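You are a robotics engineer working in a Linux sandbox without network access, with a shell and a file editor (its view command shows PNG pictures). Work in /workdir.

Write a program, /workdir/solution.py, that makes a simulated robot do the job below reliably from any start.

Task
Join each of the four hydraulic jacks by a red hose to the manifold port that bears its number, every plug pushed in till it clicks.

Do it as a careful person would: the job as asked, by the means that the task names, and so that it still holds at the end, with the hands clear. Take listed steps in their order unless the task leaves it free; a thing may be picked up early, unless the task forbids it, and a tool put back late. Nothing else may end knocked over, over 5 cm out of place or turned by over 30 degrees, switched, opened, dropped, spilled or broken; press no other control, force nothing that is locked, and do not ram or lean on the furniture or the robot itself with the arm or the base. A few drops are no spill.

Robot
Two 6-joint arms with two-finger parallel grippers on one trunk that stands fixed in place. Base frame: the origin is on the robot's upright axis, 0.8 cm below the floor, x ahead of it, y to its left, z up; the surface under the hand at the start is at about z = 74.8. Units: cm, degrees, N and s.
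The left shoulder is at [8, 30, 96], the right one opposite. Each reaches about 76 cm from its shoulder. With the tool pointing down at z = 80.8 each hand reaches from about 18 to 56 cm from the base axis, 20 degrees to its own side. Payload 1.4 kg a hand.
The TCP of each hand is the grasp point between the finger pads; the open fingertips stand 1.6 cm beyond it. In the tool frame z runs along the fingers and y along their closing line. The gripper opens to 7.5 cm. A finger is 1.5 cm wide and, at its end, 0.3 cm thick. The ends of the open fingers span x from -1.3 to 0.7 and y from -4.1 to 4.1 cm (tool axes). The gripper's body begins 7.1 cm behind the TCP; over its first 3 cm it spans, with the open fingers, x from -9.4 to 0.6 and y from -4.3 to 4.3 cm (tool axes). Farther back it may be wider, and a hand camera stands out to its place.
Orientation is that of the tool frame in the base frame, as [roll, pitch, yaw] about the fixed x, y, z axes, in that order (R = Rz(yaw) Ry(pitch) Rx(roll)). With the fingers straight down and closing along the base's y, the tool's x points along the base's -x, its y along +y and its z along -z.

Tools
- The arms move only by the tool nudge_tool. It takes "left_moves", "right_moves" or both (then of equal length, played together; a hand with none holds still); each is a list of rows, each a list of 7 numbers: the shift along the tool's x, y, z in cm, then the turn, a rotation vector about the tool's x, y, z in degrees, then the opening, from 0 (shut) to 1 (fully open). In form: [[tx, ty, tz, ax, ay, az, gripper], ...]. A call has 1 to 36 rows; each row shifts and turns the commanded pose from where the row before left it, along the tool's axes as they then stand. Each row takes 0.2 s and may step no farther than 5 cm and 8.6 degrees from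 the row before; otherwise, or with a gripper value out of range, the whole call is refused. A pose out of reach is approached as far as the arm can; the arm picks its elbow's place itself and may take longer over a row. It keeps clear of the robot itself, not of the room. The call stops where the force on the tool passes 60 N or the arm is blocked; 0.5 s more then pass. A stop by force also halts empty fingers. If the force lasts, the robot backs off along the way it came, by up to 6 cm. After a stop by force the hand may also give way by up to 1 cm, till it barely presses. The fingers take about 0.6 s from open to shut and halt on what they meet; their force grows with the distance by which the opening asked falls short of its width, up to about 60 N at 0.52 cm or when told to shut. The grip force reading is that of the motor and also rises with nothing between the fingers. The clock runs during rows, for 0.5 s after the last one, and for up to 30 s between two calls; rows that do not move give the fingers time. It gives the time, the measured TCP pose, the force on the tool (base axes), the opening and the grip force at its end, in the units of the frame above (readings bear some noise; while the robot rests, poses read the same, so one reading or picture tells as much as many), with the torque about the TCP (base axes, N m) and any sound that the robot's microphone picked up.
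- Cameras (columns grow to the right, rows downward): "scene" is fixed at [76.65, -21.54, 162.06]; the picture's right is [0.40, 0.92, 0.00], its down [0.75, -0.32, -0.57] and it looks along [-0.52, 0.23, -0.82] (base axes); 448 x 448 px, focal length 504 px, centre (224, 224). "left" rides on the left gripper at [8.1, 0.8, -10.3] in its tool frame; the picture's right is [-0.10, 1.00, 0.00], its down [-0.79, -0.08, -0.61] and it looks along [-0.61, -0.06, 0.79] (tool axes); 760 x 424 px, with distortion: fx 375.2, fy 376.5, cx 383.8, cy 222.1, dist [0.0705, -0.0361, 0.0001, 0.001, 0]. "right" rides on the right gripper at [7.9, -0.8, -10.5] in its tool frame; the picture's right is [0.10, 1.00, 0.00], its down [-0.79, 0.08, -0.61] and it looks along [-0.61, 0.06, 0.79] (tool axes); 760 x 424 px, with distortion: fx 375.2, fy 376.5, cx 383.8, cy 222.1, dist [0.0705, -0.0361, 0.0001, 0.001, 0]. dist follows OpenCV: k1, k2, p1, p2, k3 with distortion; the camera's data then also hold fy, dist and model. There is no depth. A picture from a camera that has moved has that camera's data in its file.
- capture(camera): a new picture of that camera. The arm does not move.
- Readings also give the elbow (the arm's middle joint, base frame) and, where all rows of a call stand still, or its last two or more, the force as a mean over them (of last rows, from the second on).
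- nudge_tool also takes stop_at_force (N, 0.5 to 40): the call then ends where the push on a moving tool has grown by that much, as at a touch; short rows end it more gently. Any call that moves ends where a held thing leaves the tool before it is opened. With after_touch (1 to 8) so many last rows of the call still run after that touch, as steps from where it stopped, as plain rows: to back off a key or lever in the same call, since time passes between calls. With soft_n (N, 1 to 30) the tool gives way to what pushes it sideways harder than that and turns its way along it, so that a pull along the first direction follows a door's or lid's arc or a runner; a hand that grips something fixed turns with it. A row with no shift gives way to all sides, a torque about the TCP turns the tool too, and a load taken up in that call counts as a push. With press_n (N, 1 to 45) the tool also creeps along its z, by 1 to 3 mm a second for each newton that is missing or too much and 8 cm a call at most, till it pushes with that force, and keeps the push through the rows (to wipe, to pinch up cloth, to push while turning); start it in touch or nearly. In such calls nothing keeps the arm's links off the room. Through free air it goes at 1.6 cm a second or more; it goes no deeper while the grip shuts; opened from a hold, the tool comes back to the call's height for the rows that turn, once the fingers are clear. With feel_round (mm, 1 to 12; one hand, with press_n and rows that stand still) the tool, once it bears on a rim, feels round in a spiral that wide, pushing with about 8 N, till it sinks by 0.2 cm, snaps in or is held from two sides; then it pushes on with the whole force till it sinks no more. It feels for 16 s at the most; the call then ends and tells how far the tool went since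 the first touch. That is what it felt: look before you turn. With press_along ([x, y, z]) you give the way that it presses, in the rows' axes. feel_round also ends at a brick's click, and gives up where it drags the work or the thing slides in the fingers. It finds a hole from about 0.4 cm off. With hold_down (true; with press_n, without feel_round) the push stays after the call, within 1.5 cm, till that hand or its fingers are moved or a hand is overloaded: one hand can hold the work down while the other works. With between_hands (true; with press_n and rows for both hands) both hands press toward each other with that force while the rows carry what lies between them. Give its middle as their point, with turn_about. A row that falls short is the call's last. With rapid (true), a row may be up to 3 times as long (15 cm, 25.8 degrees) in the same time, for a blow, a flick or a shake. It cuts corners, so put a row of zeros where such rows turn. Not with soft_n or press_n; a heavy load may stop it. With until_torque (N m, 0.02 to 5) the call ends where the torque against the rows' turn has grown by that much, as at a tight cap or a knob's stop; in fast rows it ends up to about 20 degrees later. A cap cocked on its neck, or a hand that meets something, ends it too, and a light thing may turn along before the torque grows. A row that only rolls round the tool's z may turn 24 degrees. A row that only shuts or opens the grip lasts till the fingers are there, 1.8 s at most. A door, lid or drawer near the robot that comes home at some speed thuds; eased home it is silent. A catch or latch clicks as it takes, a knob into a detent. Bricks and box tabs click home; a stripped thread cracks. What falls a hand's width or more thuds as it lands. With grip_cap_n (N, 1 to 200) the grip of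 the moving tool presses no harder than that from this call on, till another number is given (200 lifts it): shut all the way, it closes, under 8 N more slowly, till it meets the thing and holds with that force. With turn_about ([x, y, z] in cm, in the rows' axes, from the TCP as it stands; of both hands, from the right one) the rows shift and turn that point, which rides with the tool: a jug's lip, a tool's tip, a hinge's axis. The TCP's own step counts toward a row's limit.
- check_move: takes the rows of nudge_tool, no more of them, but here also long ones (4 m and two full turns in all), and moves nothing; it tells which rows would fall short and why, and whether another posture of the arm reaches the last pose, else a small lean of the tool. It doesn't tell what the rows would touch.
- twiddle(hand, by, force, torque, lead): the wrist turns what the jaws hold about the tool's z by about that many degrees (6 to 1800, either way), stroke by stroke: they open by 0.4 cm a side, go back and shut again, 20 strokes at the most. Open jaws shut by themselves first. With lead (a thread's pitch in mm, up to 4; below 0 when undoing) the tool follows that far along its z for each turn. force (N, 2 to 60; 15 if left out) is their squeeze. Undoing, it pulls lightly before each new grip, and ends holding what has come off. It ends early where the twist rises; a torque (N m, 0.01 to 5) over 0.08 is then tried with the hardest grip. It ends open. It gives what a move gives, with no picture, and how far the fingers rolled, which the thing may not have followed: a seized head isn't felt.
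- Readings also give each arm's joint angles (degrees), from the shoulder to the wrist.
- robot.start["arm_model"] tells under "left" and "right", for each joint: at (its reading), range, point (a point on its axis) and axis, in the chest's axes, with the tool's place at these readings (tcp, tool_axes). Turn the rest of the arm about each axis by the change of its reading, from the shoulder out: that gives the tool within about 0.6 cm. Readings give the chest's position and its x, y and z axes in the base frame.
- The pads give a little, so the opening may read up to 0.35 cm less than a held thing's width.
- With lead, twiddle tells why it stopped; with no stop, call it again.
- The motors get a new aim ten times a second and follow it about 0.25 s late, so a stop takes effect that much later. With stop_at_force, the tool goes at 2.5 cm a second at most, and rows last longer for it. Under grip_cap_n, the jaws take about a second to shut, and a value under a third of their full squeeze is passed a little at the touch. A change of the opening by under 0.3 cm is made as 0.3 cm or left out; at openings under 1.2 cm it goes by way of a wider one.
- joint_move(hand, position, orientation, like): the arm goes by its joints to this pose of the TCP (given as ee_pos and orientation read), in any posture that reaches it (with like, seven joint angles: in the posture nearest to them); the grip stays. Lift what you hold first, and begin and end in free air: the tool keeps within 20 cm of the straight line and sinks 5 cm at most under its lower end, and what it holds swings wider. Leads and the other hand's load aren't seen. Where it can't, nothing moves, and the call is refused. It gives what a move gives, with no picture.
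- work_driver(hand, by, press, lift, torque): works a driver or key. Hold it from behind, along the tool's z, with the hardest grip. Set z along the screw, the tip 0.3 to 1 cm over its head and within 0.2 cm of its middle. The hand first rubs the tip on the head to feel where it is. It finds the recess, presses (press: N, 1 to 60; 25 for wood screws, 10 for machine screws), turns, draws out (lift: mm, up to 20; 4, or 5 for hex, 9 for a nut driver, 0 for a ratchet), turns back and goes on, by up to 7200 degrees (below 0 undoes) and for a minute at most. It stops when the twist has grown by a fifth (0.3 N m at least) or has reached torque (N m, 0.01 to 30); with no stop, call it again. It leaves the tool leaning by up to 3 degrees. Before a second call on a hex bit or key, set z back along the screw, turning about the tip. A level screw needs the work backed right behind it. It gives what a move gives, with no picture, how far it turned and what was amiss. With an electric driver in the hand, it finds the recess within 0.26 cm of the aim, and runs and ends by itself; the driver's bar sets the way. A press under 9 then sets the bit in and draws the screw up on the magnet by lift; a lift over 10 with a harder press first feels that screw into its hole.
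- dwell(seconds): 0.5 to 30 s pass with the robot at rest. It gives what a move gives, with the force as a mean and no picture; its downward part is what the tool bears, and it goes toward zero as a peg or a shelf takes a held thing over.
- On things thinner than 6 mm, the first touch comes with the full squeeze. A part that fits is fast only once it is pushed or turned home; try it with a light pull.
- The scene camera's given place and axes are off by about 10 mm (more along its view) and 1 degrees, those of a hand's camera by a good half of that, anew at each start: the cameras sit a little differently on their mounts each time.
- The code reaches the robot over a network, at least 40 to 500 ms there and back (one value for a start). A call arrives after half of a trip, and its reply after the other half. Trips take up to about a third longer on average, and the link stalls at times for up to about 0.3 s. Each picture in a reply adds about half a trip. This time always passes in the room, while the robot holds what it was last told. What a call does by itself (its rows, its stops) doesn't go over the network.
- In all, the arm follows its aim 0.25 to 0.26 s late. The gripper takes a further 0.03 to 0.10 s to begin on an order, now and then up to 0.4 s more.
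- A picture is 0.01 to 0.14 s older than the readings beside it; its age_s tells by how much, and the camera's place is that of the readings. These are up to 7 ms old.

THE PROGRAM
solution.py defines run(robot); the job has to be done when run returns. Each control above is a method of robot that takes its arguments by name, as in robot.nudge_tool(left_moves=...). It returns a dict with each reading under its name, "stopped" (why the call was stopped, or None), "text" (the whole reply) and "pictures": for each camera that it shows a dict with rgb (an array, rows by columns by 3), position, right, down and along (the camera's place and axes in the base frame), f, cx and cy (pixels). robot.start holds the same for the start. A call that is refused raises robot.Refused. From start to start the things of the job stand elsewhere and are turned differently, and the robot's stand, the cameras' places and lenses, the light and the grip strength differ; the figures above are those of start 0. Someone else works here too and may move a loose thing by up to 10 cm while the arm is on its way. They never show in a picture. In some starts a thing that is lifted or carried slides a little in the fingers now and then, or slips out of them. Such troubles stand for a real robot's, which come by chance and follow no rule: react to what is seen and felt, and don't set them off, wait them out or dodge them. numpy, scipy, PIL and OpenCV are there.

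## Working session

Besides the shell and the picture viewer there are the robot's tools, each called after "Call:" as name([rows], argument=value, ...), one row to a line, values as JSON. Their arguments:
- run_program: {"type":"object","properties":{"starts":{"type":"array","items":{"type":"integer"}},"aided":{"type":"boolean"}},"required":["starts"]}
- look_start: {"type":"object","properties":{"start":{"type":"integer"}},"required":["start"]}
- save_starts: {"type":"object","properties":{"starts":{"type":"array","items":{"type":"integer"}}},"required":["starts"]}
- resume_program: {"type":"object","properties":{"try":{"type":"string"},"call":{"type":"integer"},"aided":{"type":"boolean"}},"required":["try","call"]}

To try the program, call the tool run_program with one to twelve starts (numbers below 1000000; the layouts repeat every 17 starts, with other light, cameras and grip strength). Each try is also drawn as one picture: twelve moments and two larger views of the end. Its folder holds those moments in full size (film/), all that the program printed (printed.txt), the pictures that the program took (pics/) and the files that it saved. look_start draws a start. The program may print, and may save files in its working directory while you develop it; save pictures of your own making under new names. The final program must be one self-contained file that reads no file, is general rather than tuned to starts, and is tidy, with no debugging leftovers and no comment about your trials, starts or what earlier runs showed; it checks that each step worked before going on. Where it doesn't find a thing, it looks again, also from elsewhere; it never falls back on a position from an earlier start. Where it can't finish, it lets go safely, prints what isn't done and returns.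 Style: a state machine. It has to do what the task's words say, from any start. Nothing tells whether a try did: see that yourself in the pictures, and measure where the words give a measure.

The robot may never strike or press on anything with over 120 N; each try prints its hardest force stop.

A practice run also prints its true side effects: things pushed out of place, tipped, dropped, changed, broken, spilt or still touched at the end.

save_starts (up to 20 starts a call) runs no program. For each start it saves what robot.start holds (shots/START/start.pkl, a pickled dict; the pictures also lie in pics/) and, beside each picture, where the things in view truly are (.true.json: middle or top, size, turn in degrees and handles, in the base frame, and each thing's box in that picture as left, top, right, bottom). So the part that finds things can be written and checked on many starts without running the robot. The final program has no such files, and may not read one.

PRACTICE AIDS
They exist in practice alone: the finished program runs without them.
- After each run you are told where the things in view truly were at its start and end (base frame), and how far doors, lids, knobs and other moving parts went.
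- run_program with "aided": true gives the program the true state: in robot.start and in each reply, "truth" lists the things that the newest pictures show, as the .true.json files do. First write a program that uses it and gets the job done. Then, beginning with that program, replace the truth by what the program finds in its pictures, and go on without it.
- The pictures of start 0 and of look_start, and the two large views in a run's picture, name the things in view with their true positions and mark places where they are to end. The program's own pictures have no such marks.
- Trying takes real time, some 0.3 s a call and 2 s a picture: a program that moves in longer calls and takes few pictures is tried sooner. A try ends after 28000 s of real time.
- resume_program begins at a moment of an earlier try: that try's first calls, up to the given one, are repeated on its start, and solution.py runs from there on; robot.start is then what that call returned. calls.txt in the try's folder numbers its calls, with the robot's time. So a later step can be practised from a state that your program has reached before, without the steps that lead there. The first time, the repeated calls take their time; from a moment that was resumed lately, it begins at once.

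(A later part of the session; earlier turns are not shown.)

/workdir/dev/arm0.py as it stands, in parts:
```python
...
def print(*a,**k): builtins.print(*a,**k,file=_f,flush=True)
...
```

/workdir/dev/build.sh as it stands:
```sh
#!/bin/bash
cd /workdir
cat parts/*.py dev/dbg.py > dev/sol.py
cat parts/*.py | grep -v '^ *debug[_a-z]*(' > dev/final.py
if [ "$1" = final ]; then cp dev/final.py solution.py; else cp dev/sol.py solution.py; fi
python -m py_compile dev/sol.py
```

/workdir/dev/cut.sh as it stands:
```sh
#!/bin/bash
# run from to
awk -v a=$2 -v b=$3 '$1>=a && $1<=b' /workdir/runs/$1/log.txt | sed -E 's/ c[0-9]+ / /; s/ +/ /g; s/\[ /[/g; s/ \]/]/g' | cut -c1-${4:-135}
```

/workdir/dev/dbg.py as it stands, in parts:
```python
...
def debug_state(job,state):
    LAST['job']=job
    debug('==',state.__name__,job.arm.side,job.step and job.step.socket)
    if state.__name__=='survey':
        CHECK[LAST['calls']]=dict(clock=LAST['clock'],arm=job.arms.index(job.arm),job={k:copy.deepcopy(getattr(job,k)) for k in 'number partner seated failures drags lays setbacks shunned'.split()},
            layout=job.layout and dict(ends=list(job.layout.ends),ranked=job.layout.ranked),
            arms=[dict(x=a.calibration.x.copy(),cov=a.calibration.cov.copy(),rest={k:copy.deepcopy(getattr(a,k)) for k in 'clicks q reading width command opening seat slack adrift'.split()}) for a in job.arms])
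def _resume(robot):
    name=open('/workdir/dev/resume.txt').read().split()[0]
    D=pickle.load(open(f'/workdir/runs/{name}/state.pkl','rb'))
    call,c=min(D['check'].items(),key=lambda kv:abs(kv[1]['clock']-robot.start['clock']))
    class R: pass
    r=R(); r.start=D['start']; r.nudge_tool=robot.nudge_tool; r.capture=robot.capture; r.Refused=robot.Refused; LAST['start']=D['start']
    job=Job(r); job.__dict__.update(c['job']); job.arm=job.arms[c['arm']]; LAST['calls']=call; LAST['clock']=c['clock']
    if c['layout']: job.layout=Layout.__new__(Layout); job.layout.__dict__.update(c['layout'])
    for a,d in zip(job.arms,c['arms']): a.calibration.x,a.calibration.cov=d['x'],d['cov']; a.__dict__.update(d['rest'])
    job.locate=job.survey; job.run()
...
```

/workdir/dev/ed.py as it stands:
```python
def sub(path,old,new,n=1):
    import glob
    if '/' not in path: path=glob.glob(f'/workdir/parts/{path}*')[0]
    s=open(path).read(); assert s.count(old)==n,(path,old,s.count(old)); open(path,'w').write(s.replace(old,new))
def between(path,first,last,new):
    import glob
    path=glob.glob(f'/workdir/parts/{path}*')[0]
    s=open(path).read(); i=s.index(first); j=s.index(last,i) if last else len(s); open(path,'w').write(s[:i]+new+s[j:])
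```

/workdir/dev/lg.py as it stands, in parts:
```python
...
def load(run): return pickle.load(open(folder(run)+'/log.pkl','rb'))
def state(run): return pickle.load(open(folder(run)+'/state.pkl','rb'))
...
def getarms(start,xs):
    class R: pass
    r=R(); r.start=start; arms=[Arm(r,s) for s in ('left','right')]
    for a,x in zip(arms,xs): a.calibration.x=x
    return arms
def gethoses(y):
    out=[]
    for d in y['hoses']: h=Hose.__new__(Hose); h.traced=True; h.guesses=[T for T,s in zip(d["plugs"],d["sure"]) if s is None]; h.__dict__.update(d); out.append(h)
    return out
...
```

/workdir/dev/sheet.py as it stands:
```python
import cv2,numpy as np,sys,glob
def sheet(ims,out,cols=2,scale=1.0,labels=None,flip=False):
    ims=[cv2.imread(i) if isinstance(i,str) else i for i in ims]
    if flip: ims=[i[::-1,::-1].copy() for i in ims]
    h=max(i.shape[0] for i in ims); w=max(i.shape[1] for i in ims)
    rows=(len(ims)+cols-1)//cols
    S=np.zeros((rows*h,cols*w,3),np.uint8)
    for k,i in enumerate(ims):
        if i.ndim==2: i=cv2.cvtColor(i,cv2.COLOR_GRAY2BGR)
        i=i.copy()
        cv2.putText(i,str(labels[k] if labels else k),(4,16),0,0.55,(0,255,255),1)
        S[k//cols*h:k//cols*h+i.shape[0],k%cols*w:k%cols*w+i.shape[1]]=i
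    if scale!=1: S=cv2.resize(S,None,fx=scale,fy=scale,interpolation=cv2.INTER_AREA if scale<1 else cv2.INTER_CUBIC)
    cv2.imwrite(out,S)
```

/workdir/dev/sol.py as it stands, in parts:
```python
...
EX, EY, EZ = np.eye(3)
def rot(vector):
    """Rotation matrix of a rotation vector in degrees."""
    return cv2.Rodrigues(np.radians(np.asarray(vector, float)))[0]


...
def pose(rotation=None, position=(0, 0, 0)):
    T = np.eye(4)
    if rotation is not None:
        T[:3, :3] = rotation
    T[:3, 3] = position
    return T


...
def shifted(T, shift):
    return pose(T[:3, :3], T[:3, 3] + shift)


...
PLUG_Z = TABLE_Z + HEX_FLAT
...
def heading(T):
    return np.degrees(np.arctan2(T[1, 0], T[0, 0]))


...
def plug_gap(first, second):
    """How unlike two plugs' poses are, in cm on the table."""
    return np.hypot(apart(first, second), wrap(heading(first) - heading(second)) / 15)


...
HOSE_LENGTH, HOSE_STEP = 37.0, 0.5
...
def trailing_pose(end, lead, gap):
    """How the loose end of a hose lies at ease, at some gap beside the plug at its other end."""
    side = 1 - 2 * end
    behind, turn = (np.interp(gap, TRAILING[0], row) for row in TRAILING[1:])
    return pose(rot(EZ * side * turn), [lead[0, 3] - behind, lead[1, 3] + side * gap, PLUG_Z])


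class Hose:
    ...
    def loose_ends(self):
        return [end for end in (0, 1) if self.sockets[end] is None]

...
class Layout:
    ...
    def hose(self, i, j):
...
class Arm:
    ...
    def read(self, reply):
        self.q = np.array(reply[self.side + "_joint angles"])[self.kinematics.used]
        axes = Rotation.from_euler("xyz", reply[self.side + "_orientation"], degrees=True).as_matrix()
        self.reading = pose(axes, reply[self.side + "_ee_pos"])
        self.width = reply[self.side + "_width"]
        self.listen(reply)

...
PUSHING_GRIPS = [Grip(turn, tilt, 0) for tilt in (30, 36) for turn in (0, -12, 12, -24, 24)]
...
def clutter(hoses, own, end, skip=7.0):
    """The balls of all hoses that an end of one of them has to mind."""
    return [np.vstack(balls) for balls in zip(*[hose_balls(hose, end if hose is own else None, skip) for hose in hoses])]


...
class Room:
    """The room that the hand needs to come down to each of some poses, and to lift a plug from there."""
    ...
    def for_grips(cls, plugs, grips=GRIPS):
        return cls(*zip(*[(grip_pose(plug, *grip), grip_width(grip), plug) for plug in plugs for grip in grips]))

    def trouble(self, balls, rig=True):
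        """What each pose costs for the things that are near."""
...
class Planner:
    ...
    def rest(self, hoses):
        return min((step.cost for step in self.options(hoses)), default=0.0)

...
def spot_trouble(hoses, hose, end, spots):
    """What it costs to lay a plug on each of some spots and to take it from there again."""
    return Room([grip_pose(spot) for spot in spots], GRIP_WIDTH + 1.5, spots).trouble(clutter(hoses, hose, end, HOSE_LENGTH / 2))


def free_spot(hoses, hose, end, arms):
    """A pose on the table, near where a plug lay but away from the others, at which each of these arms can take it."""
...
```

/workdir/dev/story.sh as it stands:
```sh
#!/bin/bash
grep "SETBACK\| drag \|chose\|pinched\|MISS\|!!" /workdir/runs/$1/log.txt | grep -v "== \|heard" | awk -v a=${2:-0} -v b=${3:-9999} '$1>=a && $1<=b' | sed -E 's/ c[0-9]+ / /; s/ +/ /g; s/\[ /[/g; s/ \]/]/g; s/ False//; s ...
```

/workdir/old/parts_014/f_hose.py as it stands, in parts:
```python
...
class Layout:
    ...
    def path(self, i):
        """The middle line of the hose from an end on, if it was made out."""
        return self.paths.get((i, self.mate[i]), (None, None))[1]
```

```bash
cd /workdir/dev && cat > /tmp/e6.py <<'EOF'
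from ed import *
sub('/workdir/dev/dbg.py','''    name=open('/workdir/dev/resume.txt').read().split()[0]
    D=pickle.load(open(f'/workdir/runs/{name}/state.pkl','rb'))
    call,c=min(D['check'].items(),key=lambda kv:abs(kv[1]['clock']-robot.start['clock']))
''','''    Ds=[pickle.load(open(f'/workdir/runs/{name}/state.pkl','rb')) for name in open('/workdir/dev/resume.txt').read().split()]
    D,call,c=min(((D,k,c) for D in Ds for k,c in D['check'].items()),key=lambda e:abs(e[2]['clock']-robot.start['clock'])+3*sum(np.linalg.norm(a['rest']['reading'][:3,3]-robot.start[s+'_ee_pos']) for a,s in zip(e[2]['arms'],('left','right'))))
''')
sub('/workdir/dev/dbg.py',"lays setbacks shunned'","lays setbacks shunned grip_costs'")
EOF
PYTHONPATH=/workdir/dev python /tmp/e6.py; cd ..; bash dev/build.sh; echo 025_start34 025_start40 025_start65 > dev/resume.txt
sed -i 's/; s\/ False\/\//; s\/ False\/\/; s\/Grip.turn=\/(\/; s\/tilt=|back=\/\/g/' dev/story.sh
grep "== survey" runs/025_start34/log.txt | awk '$1>730 && $1<770';  grep "== survey" runs/025_start40/log.txt | awk '$1>540 && $1<590'
```

```text
  739 c569 v181 == survey left 3
  763 c588 v187 == survey right 4
  554 c496 v182 == survey right 6
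  580 c512 v185 == survey right 4
```

Call:
resume_program(try="025_start34", call=569)

```text
start 34: the program ran to its end; ended at 925 s after 132 calls; force stops 0; side effects: none; picture: runs/026_start34/film.png
truly, at the start (base frame, cm): red hydraulic hose middle [30.1, 24.3, 75.4]; hose plug middle [41.9, 24.1, 75.8], turned -74.0 degrees; hose plug middle [40.6, 29.7, 75.8], turned -80.0 degrees; red hydraulic hose middle [34.3, 7.8, 75.4]; hose plug middle [45.2, 3.1, 75.8], turned -98.0 degrees; hose plug middle [46.2, 10.1, 75.8], turned -93.0 degrees; red hydraulic hose middle [28.6, -2.8, 75.5]; hose plug middle [39.3, -0.6, 75.9], turned 111.0 degrees; hose plug middle [39.7, -4.9, 75.8], turned 72.0 degrees; red hydraulic hose middle [28.0, -16.8, 76.9]; hose plug middle [38.3, -15.6, 75.8], turned 108.0 degrees; hose plug middle [37.4, -23.3, 75.8], turned 66.0 degrees; top plate middle [40.5, 41.0, 75.9], turned -88.0 degrees; candle holder middle [33.5, 56.3, 76.0], turned -88.0 degrees
truly, at the end (base frame, cm): red hydraulic hose middle [37.6, 14.5, 78.4]; hose plug middle [48.0, 3.6, 79.6], turned -89.0 degrees; hose plug middle [47.3, 26.2, 79.6], turned -87.0 degrees; red hydraulic hose middle [36.3, 12.2, 78.2]; hose plug middle [47.8, 8.1, 79.6], turned -88.0 degrees; hose plug middle [47.5, 17.2, 79.6], turned -88.0 degrees; red hydraulic hose middle [37.1, -10.1, 78.6]; hose plug middle [48.5, -14.7, 79.6], turned 91.0 degrees; hose plug middle [48.3, -5.7, 79.6], turned 92.0 degrees; red hydraulic hose middle [38.6, -12.8, 78.8]; hose plug middle [48.1, -1.1, 79.6], turned -87.0 degrees; hose plug middle [48.9, -23.7, 79.6], turned -90.0 degrees; top plate middle [40.5, 41.0, 75.9], turned -88.0 degrees
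770 SETBACK a plug could not be pulled clear
804 SETBACK a plug could not be pulled clear
852 SETBACK the plug was not held well
All four jacks are joined to their ports.
925 4:19 views 37 real 264 cpu 30
```

Call:
resume_program(try="025_start40", call=496)

```text
start 40: the program ran to its end; ended at 734 s after 158 calls; force stops 0; side effects: none; picture: runs/027_start40/film.png
truly, at the start (base frame, cm): red hydraulic hose middle [29.9, 27.3, 74.4]; hose plug middle [41.6, 32.1, 74.8], turned -52.0 degrees; hose plug middle [33.0, 39.7, 74.8], turned -29.0 degrees; red hydraulic hose middle [27.6, 8.8, 74.7]; hose plug middle [36.4, 15.2, 74.9], turned -20.0 degrees; hose plug middle [34.9, 17.6, 74.8], turned -54.0 degrees; red hydraulic hose middle [27.2, -3.2, 74.5]; hose plug middle [38.1, -0.7, 74.8], turned 111.0 degrees; hose plug middle [38.2, -4.8, 75.0], turned 72.0 degrees; red hydraulic hose middle [31.5, -12.2, 74.4]; hose plug middle [43.4, -11.7, 74.8], turned -102.0 degrees; hose plug middle [42.1, -17.5, 74.8], turned -102.0 degrees; top plate middle [39.5, 51.3, 74.9], turned -88.0 degrees; filter candle middle [35.4, 63.9, 81.0], turned -88.0 degrees
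truly, at the end (base frame, cm): red hydraulic hose middle [36.5, 24.9, 77.8]; hose plug middle [46.9, 13.9, 78.6], turned -90.0 degrees; hose plug middle [46.3, 36.5, 78.6], turned -87.0 degrees; red hydraulic hose middle [35.7, 23.4, 77.2]; hose plug middle [46.8, 18.4, 78.6], turned -87.0 degrees; hose plug middle [46.5, 27.6, 78.6], turned -89.0 degrees; red hydraulic hose middle [36.1, -0.4, 77.3]; hose plug middle [47.5, -4.4, 78.6], turned 91.0 degrees; hose plug middle [47.2, 4.6, 78.6], turned 92.0 degrees; red hydraulic hose middle [37.3, -2.4, 78.1]; hose plug middle [47.0, 9.2, 78.6], turned -87.0 degrees; hose plug middle [47.8, -13.4, 78.6], turned -89.0 degrees; top plate middle [39.5, 51.3, 74.9], turned -88.0 degrees
637 SETBACK a plug could not be pulled clear
673 MISS 4
689 MISS 4
All four jacks are joined to their ports.
734 4:28mm views 55 real 273 cpu 24
```

```bash
cd /workdir; for r in 026_start34 027_start40; do grep "chose\| drag \|pinched\|lifted\|down\|SETB\|!!" runs/$r/log.txt | grep -v "== \|heard" | sed -E 's/ c[0-9]+ / /; s/ +/ /g; s/\[ /[/g; s/ \]/]/g; s/ False//; s/Grip.turn=/(/; s/tilt=|back=//g' | cut -c1-110; echo; done
```

```text
 743 v0 chose [-3.6 -22.03 -3.85] 30 for 4 (0, 30, 0) 130 
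 750 v0 drag right [-8.12 -24.29] -172 plug [-3.6 -22.03] to [-3.05 -32.82] -36 54
 766 v4 down [0.33 0.2 1.17]
 770 v4 SETBACK a plug could not be pulled clear
 774 v5 chose [-3.41 -21.66 -3.9] 24 for 4 (0, 30, 0) 126 
 774 v5 drag right [-14.46 -24.93] -179 plug [-3.41 -21.66] to [-10.59 -11.8] 42 46
 793 v8 down [-0.1 0.02 -0.]
 794 v8 down [-0.03 -0.02 0.42]
 795 v8 down [-0.05 0.09 0.41]
 796 v8 down [-0. -0.01 0.41]
 799 v8 pinched 0.61
 804 v8 SETBACK a plug could not be pulled clear
 818 v10 chose [-6.94 -15.5 -3.87] 50 for 4 (-12, 36, 0) 65 
 831 v12 down [0.24 -0.17 0.5]
 832 v12 down [0.34 -0.14 0.59]
 833 v12 down [0.39 -0.18 0.51]
 834 v12 down [0.38 -0.16 0.41]
 838 v12 lifted [0.12 -0.32 -0.2] 2.13
 845 v13 down [0.91 -1.3 0.6]
 846 v13 down [1.13 -1.24 0.74]
 847 v13 down [1.14 -1.31 0.63]
 848 v13 down [1.09 -1.4 0.56]
 852 v13 SETBACK the plug was not held well
 856 v14 chose [-9.33 -12.03 -3.95] 60 for 4 (0, 30, 0) 57 
 875 v18 down [0.09 0.07 0.28]
 876 v18 down [0.34 0.06 0.02]
 877 v18 down [0.26 0.14 0.02]
 881 v18 lifted [0.21 -0.26 -0.06] 2.1

 559 v0 chose [-2.28 -21.74 -3.82] -10 for 4 (0, 30, 1.8) 4 
 568 v2 down [-0.09 -0.02 -0.03]
 569 v2 down [0.03 0.01 0.18]
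 573 v2 lifted [0.16 -0.09 -0.12] 1.14
 578 v2 down [-0.09 0.14 0.02]
 579 v2 down [0.12 0.05 0.09]
 587 v3 chose [-9.42 -8.93 -3.96] 40 for 4 (0, 30, 1.8) 6 
 597 v5 down [-0. -0.11 0.03]
 598 v5 down [-0.01 0.02 0.09]
 601 v5 lifted [0.14 -0.3 -0.12] 1.14
 606 v5 down [0.05 -0.03 0.01]
 607 v5 down [-0.04 -0.02 0.08]
 615 v6 chose [-9.69 -8.65 -3.91] 43 for 4 (0, 30, 0) 60 
 615 v6 drag right [-11.89 -11.03] -117 plug [-9.69 -8.65] to [-7.49 -11.97] -15 6
 626 v8 down [0.07 0.2 0.25]
 628 v8 down [0.21 0.16 0.46]
 628 v8 down [0.12 0.22 0.42]
 629 v8 down [0.2 0.12 0.38]
 632 v8 pinched 1.14
 637 v8 SETBACK a plug could not be pulled clear
 641 v9 chose [-7.66 -9.78 -3.92] 37 for 4 (0, 30, 0) 8 
 651 v11 down [0.08 0.12 0.44]
 652 v11 down [0.26 0.07 0.23]
 654 v11 down [0.1 0.19 0.25]
 657 v11 lifted [0.17 -0.01 -0.13] 2.07
```

```bash
cd /workdir/dev && cat > /tmp/e7.py <<'EOF'
from ed import *
between('g_space','''    if hose.sockets[1 - end] is None:
        places = [(x, y) for x in (-4''','''    for plug in (other.plugs[k]''','''    if hose.sockets[1 - end] is None:
        rests = [pose(None, [x, y, PLUG_Z]) for x in (-4, -8, -12, -16) for y in np.arange(-30, 31, 1.5)]
    else:
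        rests = [shifted(trailing_pose(end, hose.plugs[1 - end], gap), -1.2 * EX) for gap in np.arange(5, 15.1, 0.5)]
    spots = [pose(rot(EZ * heading(rest) / 2), rest[:3, 3]) for rest in rests]
    balls = clutter(hoses, hose, end, HOSE_LENGTH / 2)
    costs = Room.for_grips(rests, PUSHING_GRIPS[:3]).trouble(balls).reshape(len(rests), -1).min(1)
    costs += 0.5 * spot_trouble(hoses, hose, end, spots) + [0.5 * plug_gap(spot, hose.plugs[end]) for spot in spots]
''')
EOF
PYTHONPATH=/workdir/dev python /tmp/e7.py; cd ..; bash dev/build.sh
cat > /tmp/t.py <<'EOF'
import sys,time; sys.path.insert(0,'/workdir/dev')
from lg import *
for r,k in (('025_start40',10),('025_start34',18),('025_start34',2),('023_start31',10),('025_start50',9),('025_start65',7)):
    S=state(r); y=S['layouts'][k]; arms=getarms(S['start'],y['x']); H=gethoses(y)
    for h in H:
        for e in h.loose_ends():
            if h.sockets[1-e] is not None or k==7: s=free_spot(H,h,e,[arms[int(h.plugs[e][1,3]<0)]]); print(r,k,h.sockets,h.plugs[e][:2,3],'->',s[:2,3],round(heading(s)))
EOF
python /tmp/t.py
```

```text
025_start40 10 [None, 7] [ -2.34 -21.7 ] -> [-10.69 -10.  ] 25
025_start34 18 [None, 7] [ -2.92 -19.39] -> [-10.02 -10.5 ] 23
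025_start34 2 [0, None] [-2.24 21.84] -> [-3.6 19.5] 0
025_start34 2 [None, 2] [-2.15 10.81] -> [-3.6 12.4] 0
023_start31 10 [None, 2] [-2.24 16.77] -> [-3.83 13.4 ] 2
023_start31 10 [0, None] [-1.84 20.37] -> [-7.36 12.5 ] -16
025_start50 9 [None, 6] [-7.69 -2.62] -> [-4.17 -8.  ] 6
025_start65 7 [None, None] [-1.88  8.31] -> [-4.  9.] 0
025_start65 7 [None, None] [-16.91  -6.77] -> [-12.   -1.5] 0
025_start65 7 [0, None] [-1.71 21.88] -> [-3.6 19.5] 0
```

Call:
run_program(starts=[35,21,22,41,43,44,28,29,32,85,82,67])

```text
start 35: the program ran to its end; ended at 769 s after 552 calls; force stops 0; side effects: none; picture: runs/028_start35/film.png
truly, at the start (base frame, cm): red hydraulic hose middle [25.3, 26.2, 77.0]; hose plug middle [36.9, 27.0, 76.1], turned -60.0 degrees; hose plug middle [35.9, 31.0, 75.8], turned -75.0 degrees; red hydraulic hose middle [34.3, 19.6, 75.9]; hose plug middle [45.6, 15.6, 75.8], turned -95.0 degrees; hose plug middle [43.4, 18.3, 76.2], turned -117.0 degrees; red hydraulic hose middle [37.4, -0.9, 75.4]; hose plug middle [46.6, 6.3, 75.8], turned -68.0 degrees; hose plug middle [49.3, 0.8, 75.8], turned -67.0 degrees; red hydraulic hose middle [35.8, -25.5, 75.4]; hose plug middle [44.5, -17.3, 75.8], turned -61.0 degrees; hose plug middle [47.4, -22.6, 75.8], turned -61.0 degrees; top plate middle [40.6, 41.6, 76.0], turned -83.0 degrees; filter candle middle [35.4, 53.7, 82.0], turned -83.0 degrees; gear wheel middle [24.6, 45.2, 75.6], turned -63.0 degrees; filter candle middle [29.9, 53.1, 82.0], turned -83.0 degrees
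truly, at the end (base frame, cm): red hydraulic hose middle [40.0, 14.9, 78.7]; hose plug middle [51.4, 4.9, 79.7], turned -84.0 degrees; hose plug middle [48.6, 27.4, 79.7], turned -82.0 degrees; red hydraulic hose middle [39.3, 13.3, 78.0]; hose plug middle [50.8, 9.5, 79.6], turned -83.0 degrees; hose plug middle [49.7, 18.5, 79.7], turned -83.0 degrees; red hydraulic hose middle [41.9, -10.1, 77.9]; hose plug middle [52.5, -4.3, 79.7], turned -83.0 degrees; hose plug middle [53.6, -13.3, 79.7], turned -83.0 degrees; red hydraulic hose middle [43.3, -12.2, 78.7]; hose plug middle [51.9, 0.3, 79.7], turned -82.0 degrees; hose plug middle [54.6, -22.2, 79.7], turned -85.0 degrees; filter candle middle [29.9, 53.1, 82.0], turned -83.0 degrees; gear wheel middle [24.6, 45.2, 75.6], turned -63.0 degrees; filter candle middle [35.4, 53.7, 82.0], turned -83.0 degrees; filter candle middle [29.2, 58.6, 82.0], turned -83.0 degrees
172 MISS 5
334 MISS 4
429 MISS 6
563 SETBACK the plug slipped out of the fingers
All four jacks are joined to their ports.
769 5:15m 7:11 4:11m 6:11m 2:15 0:11 3:28 1:19 views 193 real 1131 cpu 150

start 21: the program ran to its end; ended at 479 s after 422 calls; force stops 0; side effects: none; picture: runs/028_start21/film.png
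truly, at the start (base frame, cm): red hydraulic hose middle [28.1, 19.5, 74.1]; hose plug middle [39.9, 18.8, 74.6], turned -79.0 degrees; hose plug middle [38.8, 24.6, 74.6], turned -79.0 degrees; red hydraulic hose middle [27.5, 9.9, 74.1]; hose plug middle [38.9, 6.3, 74.6], turned -93.0 degrees; hose plug middle [39.2, 12.3, 74.6], turned -93.0 degrees; red hydraulic hose middle [30.3, -3.4, 74.1]; hose plug middle [42.2, -4.2, 74.6], turned -109.0 degrees; hose plug middle [40.2, -9.9, 74.6], turned -109.0 degrees; red hydraulic hose middle [28.6, -14.0, 74.1]; hose plug middle [40.1, -21.1, 74.6], turned -140.0 degrees; hose plug middle [26.1, -27.1, 74.6], turned -171.0 degrees; top plate middle [42.7, 41.7, 74.7], turned -92.0 degrees; filter candle middle [39.5, 54.5, 80.8], turned -92.0 degrees
truly, at the end (base frame, cm): red hydraulic hose middle [37.9, 15.5, 77.4]; hose plug middle [47.6, 3.8, 78.4], turned -93.0 degrees; hose plug middle [48.4, 26.4, 78.4], turned -91.0 degrees; red hydraulic hose middle [36.7, 13.3, 76.7]; hose plug middle [47.7, 8.4, 78.4], turned -92.0 degrees; hose plug middle [48.1, 17.5, 78.4], turned -92.0 degrees; red hydraulic hose middle [35.9, -9.6, 76.7]; hose plug middle [47.3, -5.4, 78.4], turned -92.0 degrees; hose plug middle [47.0, -14.5, 78.4], turned -92.0 degrees; red hydraulic hose middle [37.0, -11.9, 77.5]; hose plug middle [47.5, -0.9, 78.4], turned -91.0 degrees; hose plug middle [46.7, -23.5, 78.4], turned -93.0 degrees; top plate middle [42.7, 41.7, 74.7], turned -92.0 degrees
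All four jacks are joined to their ports.
479 7:28 5:28 4:28 6:34 2:19 0:34 3:28 1:34 views 153 real 815 cpu 96

start 22: the program ran to its end; ended at 544 s after 453 calls; force stops 0; side effects: none; picture: runs/028_start22/film.png
truly, at the start (base frame, cm): red hydraulic hose middle [27.2, 21.2, 75.5]; hose plug middle [32.0, 10.0, 75.9], turned -137.0 degrees; hose plug middle [38.9, 16.4, 75.9], turned -129.0 degrees; red hydraulic hose middle [33.0, 9.6, 75.5]; hose plug middle [44.5, 6.6, 75.9], turned -90.0 degrees; hose plug middle [44.5, 12.6, 75.9], turned -90.0 degrees; red hydraulic hose middle [29.7, -11.4, 75.5]; hose plug middle [42.6, -10.2, 75.9], turned -101.0 degrees; hose plug middle [37.7, -21.2, 75.9], turned -123.0 degrees; red hydraulic hose middle [28.6, -33.5, 75.5]; hose plug middle [37.5, -24.8, 75.9], turned -63.0 degrees; hose plug middle [41.2, -34.6, 75.9], turned -78.0 degrees; top plate middle [43.5, 34.5, 76.0], turned -91.0 degrees; filter candle middle [40.0, 47.3, 82.1], turned -91.0 degrees; filter candle middle [34.4, 47.4, 82.1], turned -91.0 degrees; gear wheel middle [28.1, 40.3, 75.6], turned -71.0 degrees
truly, at the end (base frame, cm): red hydraulic hose middle [39.1, 8.3, 78.7]; hose plug middle [49.0, -3.3, 79.7], turned -92.0 degrees; hose plug middle [49.4, 19.3, 79.7], turned -90.0 degrees; red hydraulic hose middle [37.9, 6.1, 77.9]; hose plug middle [49.1, 1.3, 79.7], turned -91.0 degrees; hose plug middle [49.3, 10.4, 79.7], turned -92.0 degrees; red hydraulic hose middle [37.4, -16.9, 78.1]; hose plug middle [48.8, -12.5, 79.7], turned -91.0 degrees; hose plug middle [48.6, -21.6, 79.7], turned -91.0 degrees; red hydraulic hose middle [38.6, -19.1, 78.9]; hose plug middle [48.9, -8.0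, 79.7], turned -90.0 degrees; hose plug middle [48.4, -30.6, 79.7], turned -92.0 degrees; gear wheel middle [28.1, 40.3, 75.6], turned -71.0 degrees; top plate middle [43.5, 34.5, 76.0], turned -91.0 degrees
226 MISS 3
All four jacks are joined to their ports.
544 2:15 0:19 3:15m 1:28 7:15 4:15 6:11 5:34 views 161 real 897 cpu 110

start 41: the program ran to its end; ended at 650 s after 457 calls; force stops 0; side effects: none; picture: runs/028_start41/film.png
truly, at the start (base frame, cm): red hydraulic hose middle [37.3, 5.0, 76.3]; hose plug middle [46.4, 12.2, 76.0], turned -34.0 degrees; hose plug middle [41.6, 16.4, 75.9], turned -35.0 degrees; red hydraulic hose middle [33.7, 3.9, 75.4]; hose plug middle [43.3, -3.2, 75.9], turned -112.0 degrees; hose plug middle [45.5, 2.4, 75.9], turned -112.0 degrees; red hydraulic hose middle [29.2, -8.8, 75.4]; hose plug middle [40.4, -7.8, 75.9], turned -112.0 degrees; hose plug middle [40.3, -14.6, 75.9], turned -103.0 degrees; red hydraulic hose middle [32.2, -27.8, 75.4]; hose plug middle [44.1, -28.0, 75.9], turned -105.0 degrees; hose plug middle [42.5, -33.8, 75.9], turned -105.0 degrees; top plate middle [46.8, 36.4, 76.0], turned -93.0 degrees; gear wheel middle [31.6, 42.6, 75.6], turned -73.0 degrees; filter candle middle [38.1, 49.5, 82.0], turned -93.0 degrees; filter candle middle [43.7, 49.2, 82.0], turned -93.0 degrees
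truly, at the end (base frame, cm): red hydraulic hose middle [41.5, 10.2, 78.8]; hose plug middle [51.2, -1.6, 79.7], turned -94.0 degrees; hose plug middle [52.2, 21.0, 79.7], turned -91.0 degrees; red hydraulic hose middle [40.3, 8.1, 78.1]; hose plug middle [51.4, 3.0, 79.7], turned -93.0 degrees; hose plug middle [51.8, 12.1, 79.7], turned -93.0 degrees; red hydraulic hose middle [39.2, -15.0, 77.9]; hose plug middle [50.7, -10.8, 79.7], turned -93.0 degrees; hose plug middle [50.2, -19.9, 79.7], turned -93.0 degrees; red hydraulic hose middle [40.3, -17.1, 78.7]; hose plug middle [50.9, -6.2, 79.7], turned -92.0 degrees; hose plug middle [49.8, -28.8, 79.7], turned -94.0 degrees; gear wheel middle [31.6, 42.6, 75.6], turned -73.0 degrees; top plate middle [46.8, 36.4, 76.0], turned -93.0 degrees
All four jacks are joined to their ports.
650 5:28 7:34 4:28 6:34 0:28 3:28 1:19 2:34 views 158 real 940 cpu 100

start 43: the program ran to its end; ended at 606 s after 440 calls; force stops 0; side effects: none; picture: runs/028_start43/film.png
truly, at the start (base frame, cm): red hydraulic hose middle [33.0, 36.6, 74.8]; hose plug middle [44.1, 32.3, 75.2], turned -96.0 degrees; hose plug middle [44.8, 38.3, 75.2], turned -96.0 degrees; red hydraulic hose middle [27.1, 19.7, 74.8]; hose plug middle [38.8, 18.0, 75.2], turned -82.0 degrees; hose plug middle [38.2, 22.5, 75.2], turned -94.0 degrees; red hydraulic hose middle [31.3, 7.1, 74.8]; hose plug middle [42.0, 12.9, 75.2], turned -78.0 degrees; hose plug middle [43.3, 3.4, 75.2], turned -93.0 degrees; red hydraulic hose middle [31.7, -4.5, 74.8]; hose plug middle [43.1, -8.9, 75.2], turned -127.0 degrees; hose plug middle [38.4, -14.3, 75.2], turned -129.0 degrees; top plate middle [43.1, 49.3, 75.4], turned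 -92.0 degrees; gear wheel middle [27.8, 55.3, 75.0], turned -72.0 degrees; filter candle middle [34.3, 62.3, 81.4], turned -92.0 degrees; filter candle middle [39.9, 62.1, 81.4], turned -92.0 degrees
truly, at the end (base frame, cm): red hydraulic hose middle [38.3, 23.1, 78.1]; hose plug middle [48.0, 11.4, 79.1], turned -93.0 degrees; hose plug middle [48.8, 34.0, 79.1], turned -92.0 degrees; red hydraulic hose middle [37.1, 20.9, 77.4]; hose plug middle [48.2, 16.0, 79.1], turned -92.0 degrees; hose plug middle [48.5, 25.1, 79.1], turned -92.0 degrees; red hydraulic hose middle [36.3, -1.9, 77.3]; hose plug middle [47.7, 2.2, 79.1], turned -92.0 degrees; hose plug middle [47.3, -6.9, 79.1], turned -92.0 degrees; red hydraulic hose middle [37.4, -4.2, 78.2]; hose plug middle [47.8, 6.8, 79.1], turned -92.0 degrees; hose plug middle [47.0, -15.9, 79.1], turned -93.0 degrees; gear wheel middle [27.8, 55.3, 75.0], turned -72.0 degrees; filter candle middle [34.3, 62.3, 81.4], turned -92.0 degrees; top plate middle [43.1, 49.3, 75.4], turned -92.0 degrees; filter candle middle [39.9, 62.1, 81.4], turned -92.0 degrees
All four jacks are joined to their ports.
606 7:15 5:28 4:28 6:15 2:15 0:19 3:19 1:19 views 148 real 924 cpu 119

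start 44: the program ran to its end; ended at 633 s after 461 calls; force stops 0; side effects: none; picture: runs/028_start44/film.png
truly, at the start (base frame, cm): red hydraulic hose middle [28.0, 30.4, 74.2]; hose plug middle [39.3, 33.9, 74.7], turned -58.0 degrees; hose plug middle [36.1, 39.0, 74.7], turned -58.0 degrees; red hydraulic hose middle [26.2, 12.0, 74.2]; hose plug middle [37.4, 13.1, 74.7], turned -64.0 degrees; hose plug middle [37.2, 16.3, 74.7], turned -82.0 degrees; red hydraulic hose middle [27.1, 1.9, 74.2]; hose plug middle [36.7, 8.7, 74.7], turned -69.0 degrees; hose plug middle [38.9, 3.1, 74.7], turned -69.0 degrees; red hydraulic hose middle [29.2, -21.2, 74.2]; hose plug middle [32.5, -8.3, 74.7], turned -32.0 degrees; hose plug middle [42.2, -19.0, 74.7], turned -62.0 degrees; top plate middle [35.1, 54.7, 74.8], turned -82.0 degrees; filter candle middle [29.8, 66.8, 80.8], turned -82.0 degrees; filter candle middle [24.2, 66.1, 80.8], turned -82.0 degrees; gear wheel middle [19.0, 58.2, 74.4], turned -62.0 degrees
truly, at the end (base frame, cm): red hydraulic hose middle [34.7, 28.2, 77.5]; hose plug middle [46.2, 18.2, 78.5], turned -84.0 degrees; hose plug middle [43.2, 40.6, 78.5], turned -81.0 degrees; red hydraulic hose middle [33.9, 25.9, 76.6]; hose plug middle [45.7, 22.7, 78.5], turned -82.0 degrees; hose plug middle [44.5, 31.8, 78.5], turned -82.0 degrees; red hydraulic hose middle [36.9, 3.1, 76.8]; hose plug middle [47.5, 9.1, 78.5], turned -82.0 degrees; hose plug middle [48.6, 0.0, 78.5], turned -82.0 degrees; red hydraulic hose middle [38.4, 0.9, 77.5]; hose plug middle [46.8, 13.6, 78.5], turned -81.0 degrees; hose plug middle [49.8, -8.8, 78.5], turned -84.0 degrees; top plate middle [35.1, 54.7, 74.8],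 turned -82.0 degrees; gear wheel middle [19.0, 58.2, 74.4], turned -62.0 degrees; filter candle middle [24.2, 66.1, 80.8], turned -82.0 degrees; filter candle middle [29.8, 66.8, 80.8], turned -82.0 degrees
436 MISS 5
All four jacks are joined to their ports.
633 0:28 2:28 3:28 1:28 7:34 5:19m 4:34 6:28 views 164 real 929 cpu 86

start 28: the program ran to its end; ended at 535 s after 473 calls; force stops 0; side effects: none; picture: runs/028_start28/film.png
truly, at the start (base frame, cm): red hydraulic hose middle [28.6, 17.9, 75.4]; hose plug middle [40.5, 17.6, 75.8], turned -77.0 degrees; hose plug middle [39.1, 23.5, 75.8], turned -77.0 degrees; red hydraulic hose middle [27.6, 0.4, 75.4]; hose plug middle [39.1, 3.6, 75.8], turned -60.0 degrees; hose plug middle [36.0, 8.7, 75.8], turned -60.0 degrees; red hydraulic hose middle [37.1, -9.3, 75.4]; hose plug middle [46.7, -0.5, 75.8], turned -68.0 degrees; hose plug middle [49.5, -13.3, 75.8], turned -87.0 degrees; red hydraulic hose middle [26.8, -29.6, 75.4]; hose plug middle [36.5, -22.8, 75.8], turned -70.0 degrees; hose plug middle [38.6, -28.5, 75.8], turned -70.0 degrees; top plate middle [36.9, 37.7, 76.0], turned -80.0 degrees; filter candle middle [25.6, 48.6, 82.0], turned -80.0 degrees; gear wheel middle [20.7, 40.4, 75.6], turned -60.0 degrees; candle holder middle [27.8, 51.8, 76.1], turned -80.0 degrees
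truly, at the end (base frame, cm): red hydraulic hose middle [37.6, 10.9, 78.7]; hose plug middle [49.5, 1.6, 79.7], turned -81.0 degrees; hose plug middle [45.5, 23.9, 79.6], turned -79.0 degrees; red hydraulic hose middle [36.8, 8.7, 77.9]; hose plug middle [48.7, 6.1, 79.6], turned -80.0 degrees; hose plug middle [47.2, 15.1, 79.6], turned -80.0 degrees; red hydraulic hose middle [40.8, -13.9, 78.0]; hose plug middle [51.1, -7.5, 79.6], turned -80.0 degrees; hose plug middle [52.6, -16.5, 79.7], turned -79.0 degrees; red hydraulic hose middle [42.3, -15.9, 78.7]; hose plug middle [50.2, -3.0, 79.7], turned -79.0 degrees; hose plug middle [54.2, -25.3, 79.6], turned -82.0 degrees; filter candle middle [25.6, 48.6, 82.0], turned -80.0 degrees; filter candle middle [31.1, 49.5, 82.0], turned -80.0 degrees; gear wheel middle [20.7, 40.4, 75.6], turned -60.0 degrees; filter candle middle [24.6, 54.1, 82.0], turned -80.0 degrees
149 MISS 7
304 TUG True
514 TUG True
All four jacks are joined to their ports.
535 5:28 7:28m 4:28 0:19 6:15 1:28 views 176 real 857 cpu 92

start 29: the program ran to its end; ended at 553 s after 472 calls; force stops 0; side effects: none; picture: runs/028_start29/film.png
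truly, at the start (base frame, cm): red hydraulic hose middle [27.6, 24.4, 73.6]; hose plug middle [39.5, 24.6, 74.1], turned -74.0 degrees; hose plug middle [37.8, 30.4, 74.1], turned -74.0 degrees; red hydraulic hose middle [25.9, 15.7, 73.6]; hose plug middle [36.7, 10.9, 74.1], turned -99.0 degrees; hose plug middle [37.7, 16.8, 74.1], turned -99.0 degrees; red hydraulic hose middle [35.3, -9.6, 73.6]; hose plug middle [39.8, 1.2, 74.1], turned -39.0 degrees; hose plug middle [44.9, -2.5, 74.1], turned -36.0 degrees; red hydraulic hose middle [28.8, -21.7, 73.6]; hose plug middle [40.8, -19.6, 74.1], turned -97.0 degrees; hose plug middle [39.1, -28.7, 74.1], turned -110.0 degrees; top plate middle [39.0, 43.8, 74.2], turned -86.0 degrees
truly, at the end (base frame, cm): red hydraulic hose middle [37.1, 17.4, 76.9]; hose plug middle [48.0, 6.7, 77.9], turned -88.0 degrees; hose plug middle [46.4, 29.3, 77.9], turned -85.0 degrees; red hydraulic hose middle [36.1, 14.9, 76.2]; hose plug middle [47.7, 11.3, 77.9], turned -86.0 degrees; hose plug middle [46.9, 20.3, 78.0], turned -86.0 degrees; red hydraulic hose middle [37.8, -7.7, 76.2]; hose plug middle [48.7, -2.5, 77.9], turned -86.0 degrees; hose plug middle [49.3, -11.6, 77.9], turned -86.0 degrees; red hydraulic hose middle [39.1, -10.0, 77.0]; hose plug middle [48.3, 2.0, 77.9], turned -84.0 degrees; hose plug middle [50.0, -20.5, 77.9], turned -87.0 degrees; top plate middle [39.0, 43.8, 74.2], turned -86.0 degrees
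All four jacks are joined to their ports.
553 2:34 0:28 3:28 1:34 5:28 7:28 4:28 6:34 views 164 real 882 cpu 103

start 32: the program ran to its end; ended at 657 s after 566 calls; force stops 0; side effects: none; picture: runs/028_start32/film.png
truly, at the start (base frame, cm): red hydraulic hose middle [30.1, 27.3, 74.6]; hose plug middle [37.7, 17.7, 75.0], turned -128.0 degrees; hose plug middle [41.9, 24.6, 75.0], turned -117.0 degrees; red hydraulic hose middle [36.6, -1.4, 75.3]; hose plug middle [47.1, 4.0, 75.1], turned -50.0 degrees; hose plug middle [43.7, 8.0, 75.0], turned -50.0 degrees; red hydraulic hose middle [35.8, -3.8, 74.6]; hose plug middle [47.7, -2.6, 75.0], turned -98.0 degrees; hose plug middle [46.6, -8.6, 75.0], turned -99.0 degrees; red hydraulic hose middle [29.9, -29.2, 74.6]; hose plug middle [41.1, -25.1, 75.0], turned -85.0 degrees; hose plug middle [41.6, -31.1, 75.0], turned -85.0 degrees; filter candle middle [38.8, 48.6, 81.2], turned -94.0 degrees; filter candle middle [39.2, 54.2, 81.2], turned -94.0 degrees; filter candle middle [44.4, 48.2, 81.2], turned -94.0 degrees; gear wheel middle [32.1, 41.9, 74.8], turned -74.0 degrees
truly, at the end (base frame, cm): red hydraulic hose middle [41.4, 9.4, 77.7]; hose plug middle [50.6, -2.7, 78.8], turned -94.0 degrees; hose plug middle [52.3, 19.8, 78.8], turned -93.0 degrees; red hydraulic hose middle [40.1, 7.2, 76.9]; hose plug middle [51.0, 1.8, 78.8], turned -94.0 degrees; hose plug middle [51.7, 10.9, 78.9], turned -94.0 degrees; red hydraulic hose middle [38.4, -15.6, 77.2]; hose plug middle [50.0, -11.9, 78.8], turned -94.0 degrees; hose plug middle [49.3, -21.0, 78.9], turned -94.0 degrees; red hydraulic hose middle [39.4, -17.9, 77.9]; hose plug middle [50.3, -7.4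, 78.8], turned -94.0 degrees; hose plug middle [48.5, -29.9, 78.8], turned -96.0 degrees; gear wheel middle [32.1, 41.9, 74.8], turned -74.0 degrees; filter candle middle [38.8, 48.6, 81.2], turned -94.0 degrees; filter candle middle [39.2, 54.2, 81.2], turned -94.0 degrees; filter candle middle [44.4, 48.2, 81.2], turned -94.0 degrees
162 MISS 3
192 MISS 3
217 MISS 3
307 MISS 2
All four jacks are joined to their ports.
657 0:28 3:28mmm 2:19m 1:28 7:28 5:28 4:28 6:28 views 223 real 1067 cpu 106

start 85: the program ran to its end; ended at 563 s after 457 calls; force stops 0; side effects: none; picture: runs/028_start85/film.png
truly, at the start (base frame, cm): red hydraulic hose middle [30.0, 24.3, 75.4]; hose plug middle [41.9, 24.1, 75.8], turned -75.0 degrees; hose plug middle [40.6, 29.7, 75.8], turned -81.0 degrees; red hydraulic hose middle [34.3, 7.8, 75.4]; hose plug middle [45.2, 3.1, 75.8], turned -98.0 degrees; hose plug middle [46.2, 10.1, 75.8], turned -93.0 degrees; red hydraulic hose middle [28.6, -2.7, 75.5]; hose plug middle [39.4, -0.6, 75.9], turned 110.0 degrees; hose plug middle [39.7, -4.6, 75.8], turned 73.0 degrees; red hydraulic hose middle [29.4, -12.6, 75.9]; hose plug middle [40.4, -13.6, 76.0], turned -105.0 degrees; hose plug middle [38.7, -20.9, 75.8], turned -132.0 degrees; top plate middle [40.5, 41.0, 75.9], turned -88.0 degrees; gear wheel middle [24.8, 46.0, 75.5], turned -68.0 degrees; candle holder middle [33.5, 56.3, 76.0], turned -88.0 degrees
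truly, at the end (base frame, cm): red hydraulic hose middle [37.5, 14.5, 78.6]; hose plug middle [48.0, 3.6, 79.6], turned -89.0 degrees; hose plug middle [47.2, 26.1, 79.6], turned -87.0 degrees; red hydraulic hose middle [36.4, 12.3, 77.9]; hose plug middle [47.8, 8.1, 79.6], turned -88.0 degrees; hose plug middle [47.5, 17.2, 79.6], turned -88.0 degrees; red hydraulic hose middle [37.2, -10.2, 78.1]; hose plug middle [48.5, -14.8, 79.6], turned 92.0 degrees; hose plug middle [48.3, -5.7, 79.6], turned 92.0 degrees; red hydraulic hose middle [38.6, -13.0, 78.9]; hose plug middle [48.0, -1.1, 79.6], turned -87.0 degrees; hose plug middle [48.9, -23.7, 79.6], turned -89.0 degrees; gear wheel middle [24.8, 46.0, 75.5], turned -68.0 degrees; top plate middle [40.5, 41.0, 75.9], turned -88.0 degrees
356 SETBACK the plug slipped out of the fingers
All four jacks are joined to their ports.
563 2:15 0:15 3:15 1:15 7:15 5:28 4:11 6:28 views 149 real 905 cpu 116

start 82: the program ran to its end; ended at 581 s after 478 calls; force stops 0; side effects: none; picture: runs/028_start82/film.png
truly, at the start (base frame, cm): red hydraulic hose middle [27.3, 10.1, 74.9]; hose plug middle [38.7, 12.7, 75.1], turned -64.0 degrees; hose plug middle [36.8, 16.9, 75.1], turned -69.0 degrees; red hydraulic hose middle [24.6, 2.0, 75.1]; hose plug middle [32.4, -6.8, 75.1], turned -122.0 degrees; hose plug middle [35.9, -1.9, 75.1], turned -123.0 degrees; red hydraulic hose middle [31.1, -6.4, 74.6]; hose plug middle [42.3, -10.2, 75.1], turned -123.0 degrees; hose plug middle [39.1, -15.2, 75.1], turned -123.0 degrees; red hydraulic hose middle [24.3, -26.9, 74.6]; hose plug middle [36.0, -28.9, 75.1], turned -115.0 degrees; hose plug middle [33.5, -34.4, 75.1], turned -115.0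 degrees; filter candle middle [43.0, 45.3, 81.3], turned -103.0 degrees; gear wheel middle [35.4, 39.6, 74.8], turned -83.0 degrees; filter candle middle [48.5, 44.0, 81.3], turned -103.0 degrees; filter candle middle [44.2, 50.7, 81.3], turned -103.0 degrees
truly, at the end (base frame, cm): red hydraulic hose middle [39.8, 6.0, 77.4]; hose plug middle [47.0, -7.3, 78.9], turned -104.0 degrees; hose plug middle [52.1, 14.8, 78.9], turned -101.0 degrees; red hydraulic hose middle [38.0, 4.1, 77.8]; hose plug middle [48.1, -2.9, 78.9], turned -103.0 degrees; hose plug middle [50.1, 6.0, 78.9], turned -103.0 degrees; red hydraulic hose middle [33.1, -18.2, 77.1]; hose plug middle [45.1, -16.3, 78.9], turned -103.0 degrees; hose plug middle [43.1, -25.2, 78.9], turned -103.0 degrees; red hydraulic hose middle [33.8, -20.7, 77.9]; hose plug middle [46.1, -11.9, 78.9], turned -102.0 degrees; hose plug middle [41.1, -33.9, 78.9], turned -104.0 degrees; gear wheel middle [35.4, 39.6, 74.8], turned -83.0 degrees; candle holder middle [46.3, 47.4, 75.3], turned -103.0 degrees; top plate middle [49.3, 30.8, 75.2], turned -103.0 degrees
202 SETBACK the plug was not held well
All four jacks are joined to their ports.
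581 0:34 7:19 3:28 5:28 4:28 6:19 1:28 2:28 views 161 real 1014 cpu 135

start 67: the program ran to its end; ended at 651 s after 527 calls; force stops 0; side effects: none; picture: runs/028_start67/film.png
truly, at the start (base frame, cm): red hydraulic hose middle [30.0, 24.4, 74.3]; hose plug middle [41.5, 21.6, 74.7], turned -89.0 degrees; hose plug middle [41.4, 27.6, 74.7], turned -89.0 degrees; red hydraulic hose middle [29.6, 1.8, 74.3]; hose plug middle [41.2, 4.1, 74.7], turned -64.0 degrees; hose plug middle [38.6, 9.5, 74.7], turned -64.0 degrees; red hydraulic hose middle [29.2, -6.7, 74.6]; hose plug middle [40.0, -1.6, 74.7], turned -78.0 degrees; hose plug middle [40.6, -6.0, 74.7], turned -70.0 degrees; red hydraulic hose middle [26.4, -10.5, 74.4]; hose plug middle [36.9, -15.8, 74.8], turned -132.0 degrees; hose plug middle [33.2, -20.1, 74.7], turned -129.0 degrees; top plate middle [37.1, 43.6, 74.9], turned -84.0 degrees; gear wheel middle [21.1, 47.5, 74.5], turned -64.0 degrees; filter candle middle [32.1, 55.8, 80.9], turned -84.0 degrees
truly, at the end (base frame, cm): red hydraulic hose middle [35.9, 16.9, 77.6]; hose plug middle [47.1, 6.7, 78.6], turned -85.0 degrees; hose plug middle [44.8, 29.2, 78.6], turned -83.0 degrees; red hydraulic hose middle [35.0, 14.7, 76.9]; hose plug middle [46.7, 11.3, 78.5], turned -84.0 degrees; hose plug middle [45.8, 20.4, 78.5], turned -84.0 degrees; red hydraulic hose middle [37.3, -8.4, 77.6]; hose plug middle [48.1, -2.4, 78.6], turned -84.0 degrees; hose plug middle [49.0, -11.5, 78.6], turned -84.0 degrees; red hydraulic hose middle [39.1, -10.8, 77.8]; hose plug middle [47.6, 2.1, 78.5], turned -83.0 degrees; hose plug middle [49.9, -20.4, 78.5], turned -86.0 degrees; gear wheel middle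 [21.1, 47.5, 74.5], turned -64.0 degrees; top plate middle [37.1, 43.6, 74.9], turned -84.0 degrees
529 SETBACK the plug was not held well
570 SETBACK a plug could not be pulled clear
592 SETBACK the plug slipped out of the fingers
All four jacks are joined to their ports.
651 7:28 4:28 2:28 0:28 3:19 1:28 6:34 5:28 views 168 real 1042 cpu 131
```

```bash
cd /workdir; cp -r parts old/parts_028; bash dev/cut.sh 028_start28 288 312 120 | grep -v "==" | sed 's/ H \[.*tilt/ tilt/'; echo; bash dev/cut.sh 028_start28 503 522 120 | grep -v "==" | sed 's/ H \[.*tilt/ tilt/'; cat runs/02[58]_*/log.txt | grep -o "heard:[^']*" | sed -E 's/[0-9.]+/N/g' | sort | uniq -c | sort -rn | head
```

```text
 288 v89 held q 0.93 n 5 tip [-0.48 -0.01 -0.05] ang [-1.05 0.03 0.12] tilt 29.4 w 2.06
 290 v90 held q 0.91 n 5 tip [0.29 -0.04 0.04] ang [0.62 -0.23 -0.47] tilt 29.2 w 2.06
 292 v90 push 3 () kept 3 click 0 trim [0. 0. 0.]
 292 v91 held q 0.93 n 5 tip [0.44 -0.02 0.06] ang [-2.28 0.1 -0.13] tilt 29.5 w 2.06
 293 v91 push 7 () kept 7 click 0 trim [0. -0.01 0.12]
 293 v92 held q 0.91 n 5 tip [0.89 0.03 0.09] ang [-0.07 -0.69 0.67] tilt 28.9 w 2.06
 294 v92 push 11 () kept 11 click 0 trim [0. 0.24 -0.09]
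 294 v93 held q 0.89 n 5 tip [1.09 0.02 0.06] ang [-0.05 -0.56 0.33] tilt 28.7 w 2.06
 296 v93 push 15 () kept 15 click 0 trim [0. 0.46 -0.18]
 296 v94 held q 0.89 n 5 tip [1.15 0.03 0.] ang [1.82 0.71 0.22] tilt 29.6 w 2.06
 297 v94 push 19 () kept 19 click 0 trim [0. 0.24 -0.23]
 297 v95 held q 0.96 n 5 tip [1.42 -0.01 -0.03] ang [0.48 0.7 -0.12] tilt 29.9 w 2.06
 299 v95 push 19 (28,) kept 19 click 0 trim [0. -0.01 -0.25]
 299 v96 held q 0.91 n 5 tip [1.51 -0.02 -0.02] ang [-0.48 0.74 0.07] tilt 29.7 w 2.06
 300 v96 push 19 (34,) kept 19 click 0 trim [0. -0.42 -0.35]
 300 v97 held q 0.93 n 5 tip [1.54 -0.01 -0.04] ang [-0.09 0.75 0.27] tilt 29.6 w 2.06
 304 v98 held q 0.91 n 5 tip [1.51 0. -0.03] ang [-0.26 1.1 0.1] tilt 29.5 w 2.06
 304 v98 TUG True
 309 v99 seated 2 q 0.92 7 [1.6 -0.01 -0.13] [-0.16 1.7 -0.39] False

 504 v163 push 7 () kept 7 click 0 trim [0. 0.04 -0.11]
 504 v164 held q 0.96 n 3 tip [0.94 0.01 0.01] ang [5.07 -0.31 0.51] tilt 36.1 w 2.06
 505 v164 push 11 () kept 11 click 0 trim [0. 0.27 -0.39]
 505 v165 held q 0.98 n 3 tip [1.04 -0.01 -0.01] ang [5.62 0.31 -0.05] tilt 36.5 w 2.06
 506 v165 push 15 () kept 15 click 0 trim [0. 0.25 -0.41]
 506 v166 held q 0.96 n 3 tip [1.37 -0. -0.02] ang [4.55 0.21 0.17] tilt 36.5 w 2.06
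 508 v166 push 19 () kept 19 click 0 trim [0. 0.19 -0.51]
 508 v167 held q 0.91 n 3 tip [1.54 -0.01 -0.04] ang [4.92 0.38 0.05] tilt 36.8 w 2.06
 509 v167 push 19 (28,) kept 19 click 0 trim [0. 0.1 -0.54]
 509 v168 held q 0.89 n 3 tip [1.54 -0.01 -0.04] ang [4.74 0.69 -0.05] tilt 36.7 w 2.06
 511 v168 push 19 (34,) kept 19 click 0 trim [0. -0.29 -0.51]
 511 v169 held q 0.91 n 3 tip [1.52 -0.02 -0.04] ang [4.41 0.6 -0.12] tilt 36.7 w 2.06
 514 v170 held q 0.91 n 3 tip [1.48 0.02 -0.04] ang [4.5 0.89 -0.35] tilt 36.6 w 2.03
 514 v170 TUG True
 519 v171 seated 3 q 0.95 6 [1.54 -0.02 -0.09] [7.23 1.96 -0.72] False
 522 v172 seated 0 q 0.88 5 [1.45 0.02 0.04] [-0.24 -0.57 1.4] False
 522 v172 seated 1 q 0.83 5 [1.67 0.02 -0.14] [4.91 -0.61 1.22] False
    190 heard: snap
```

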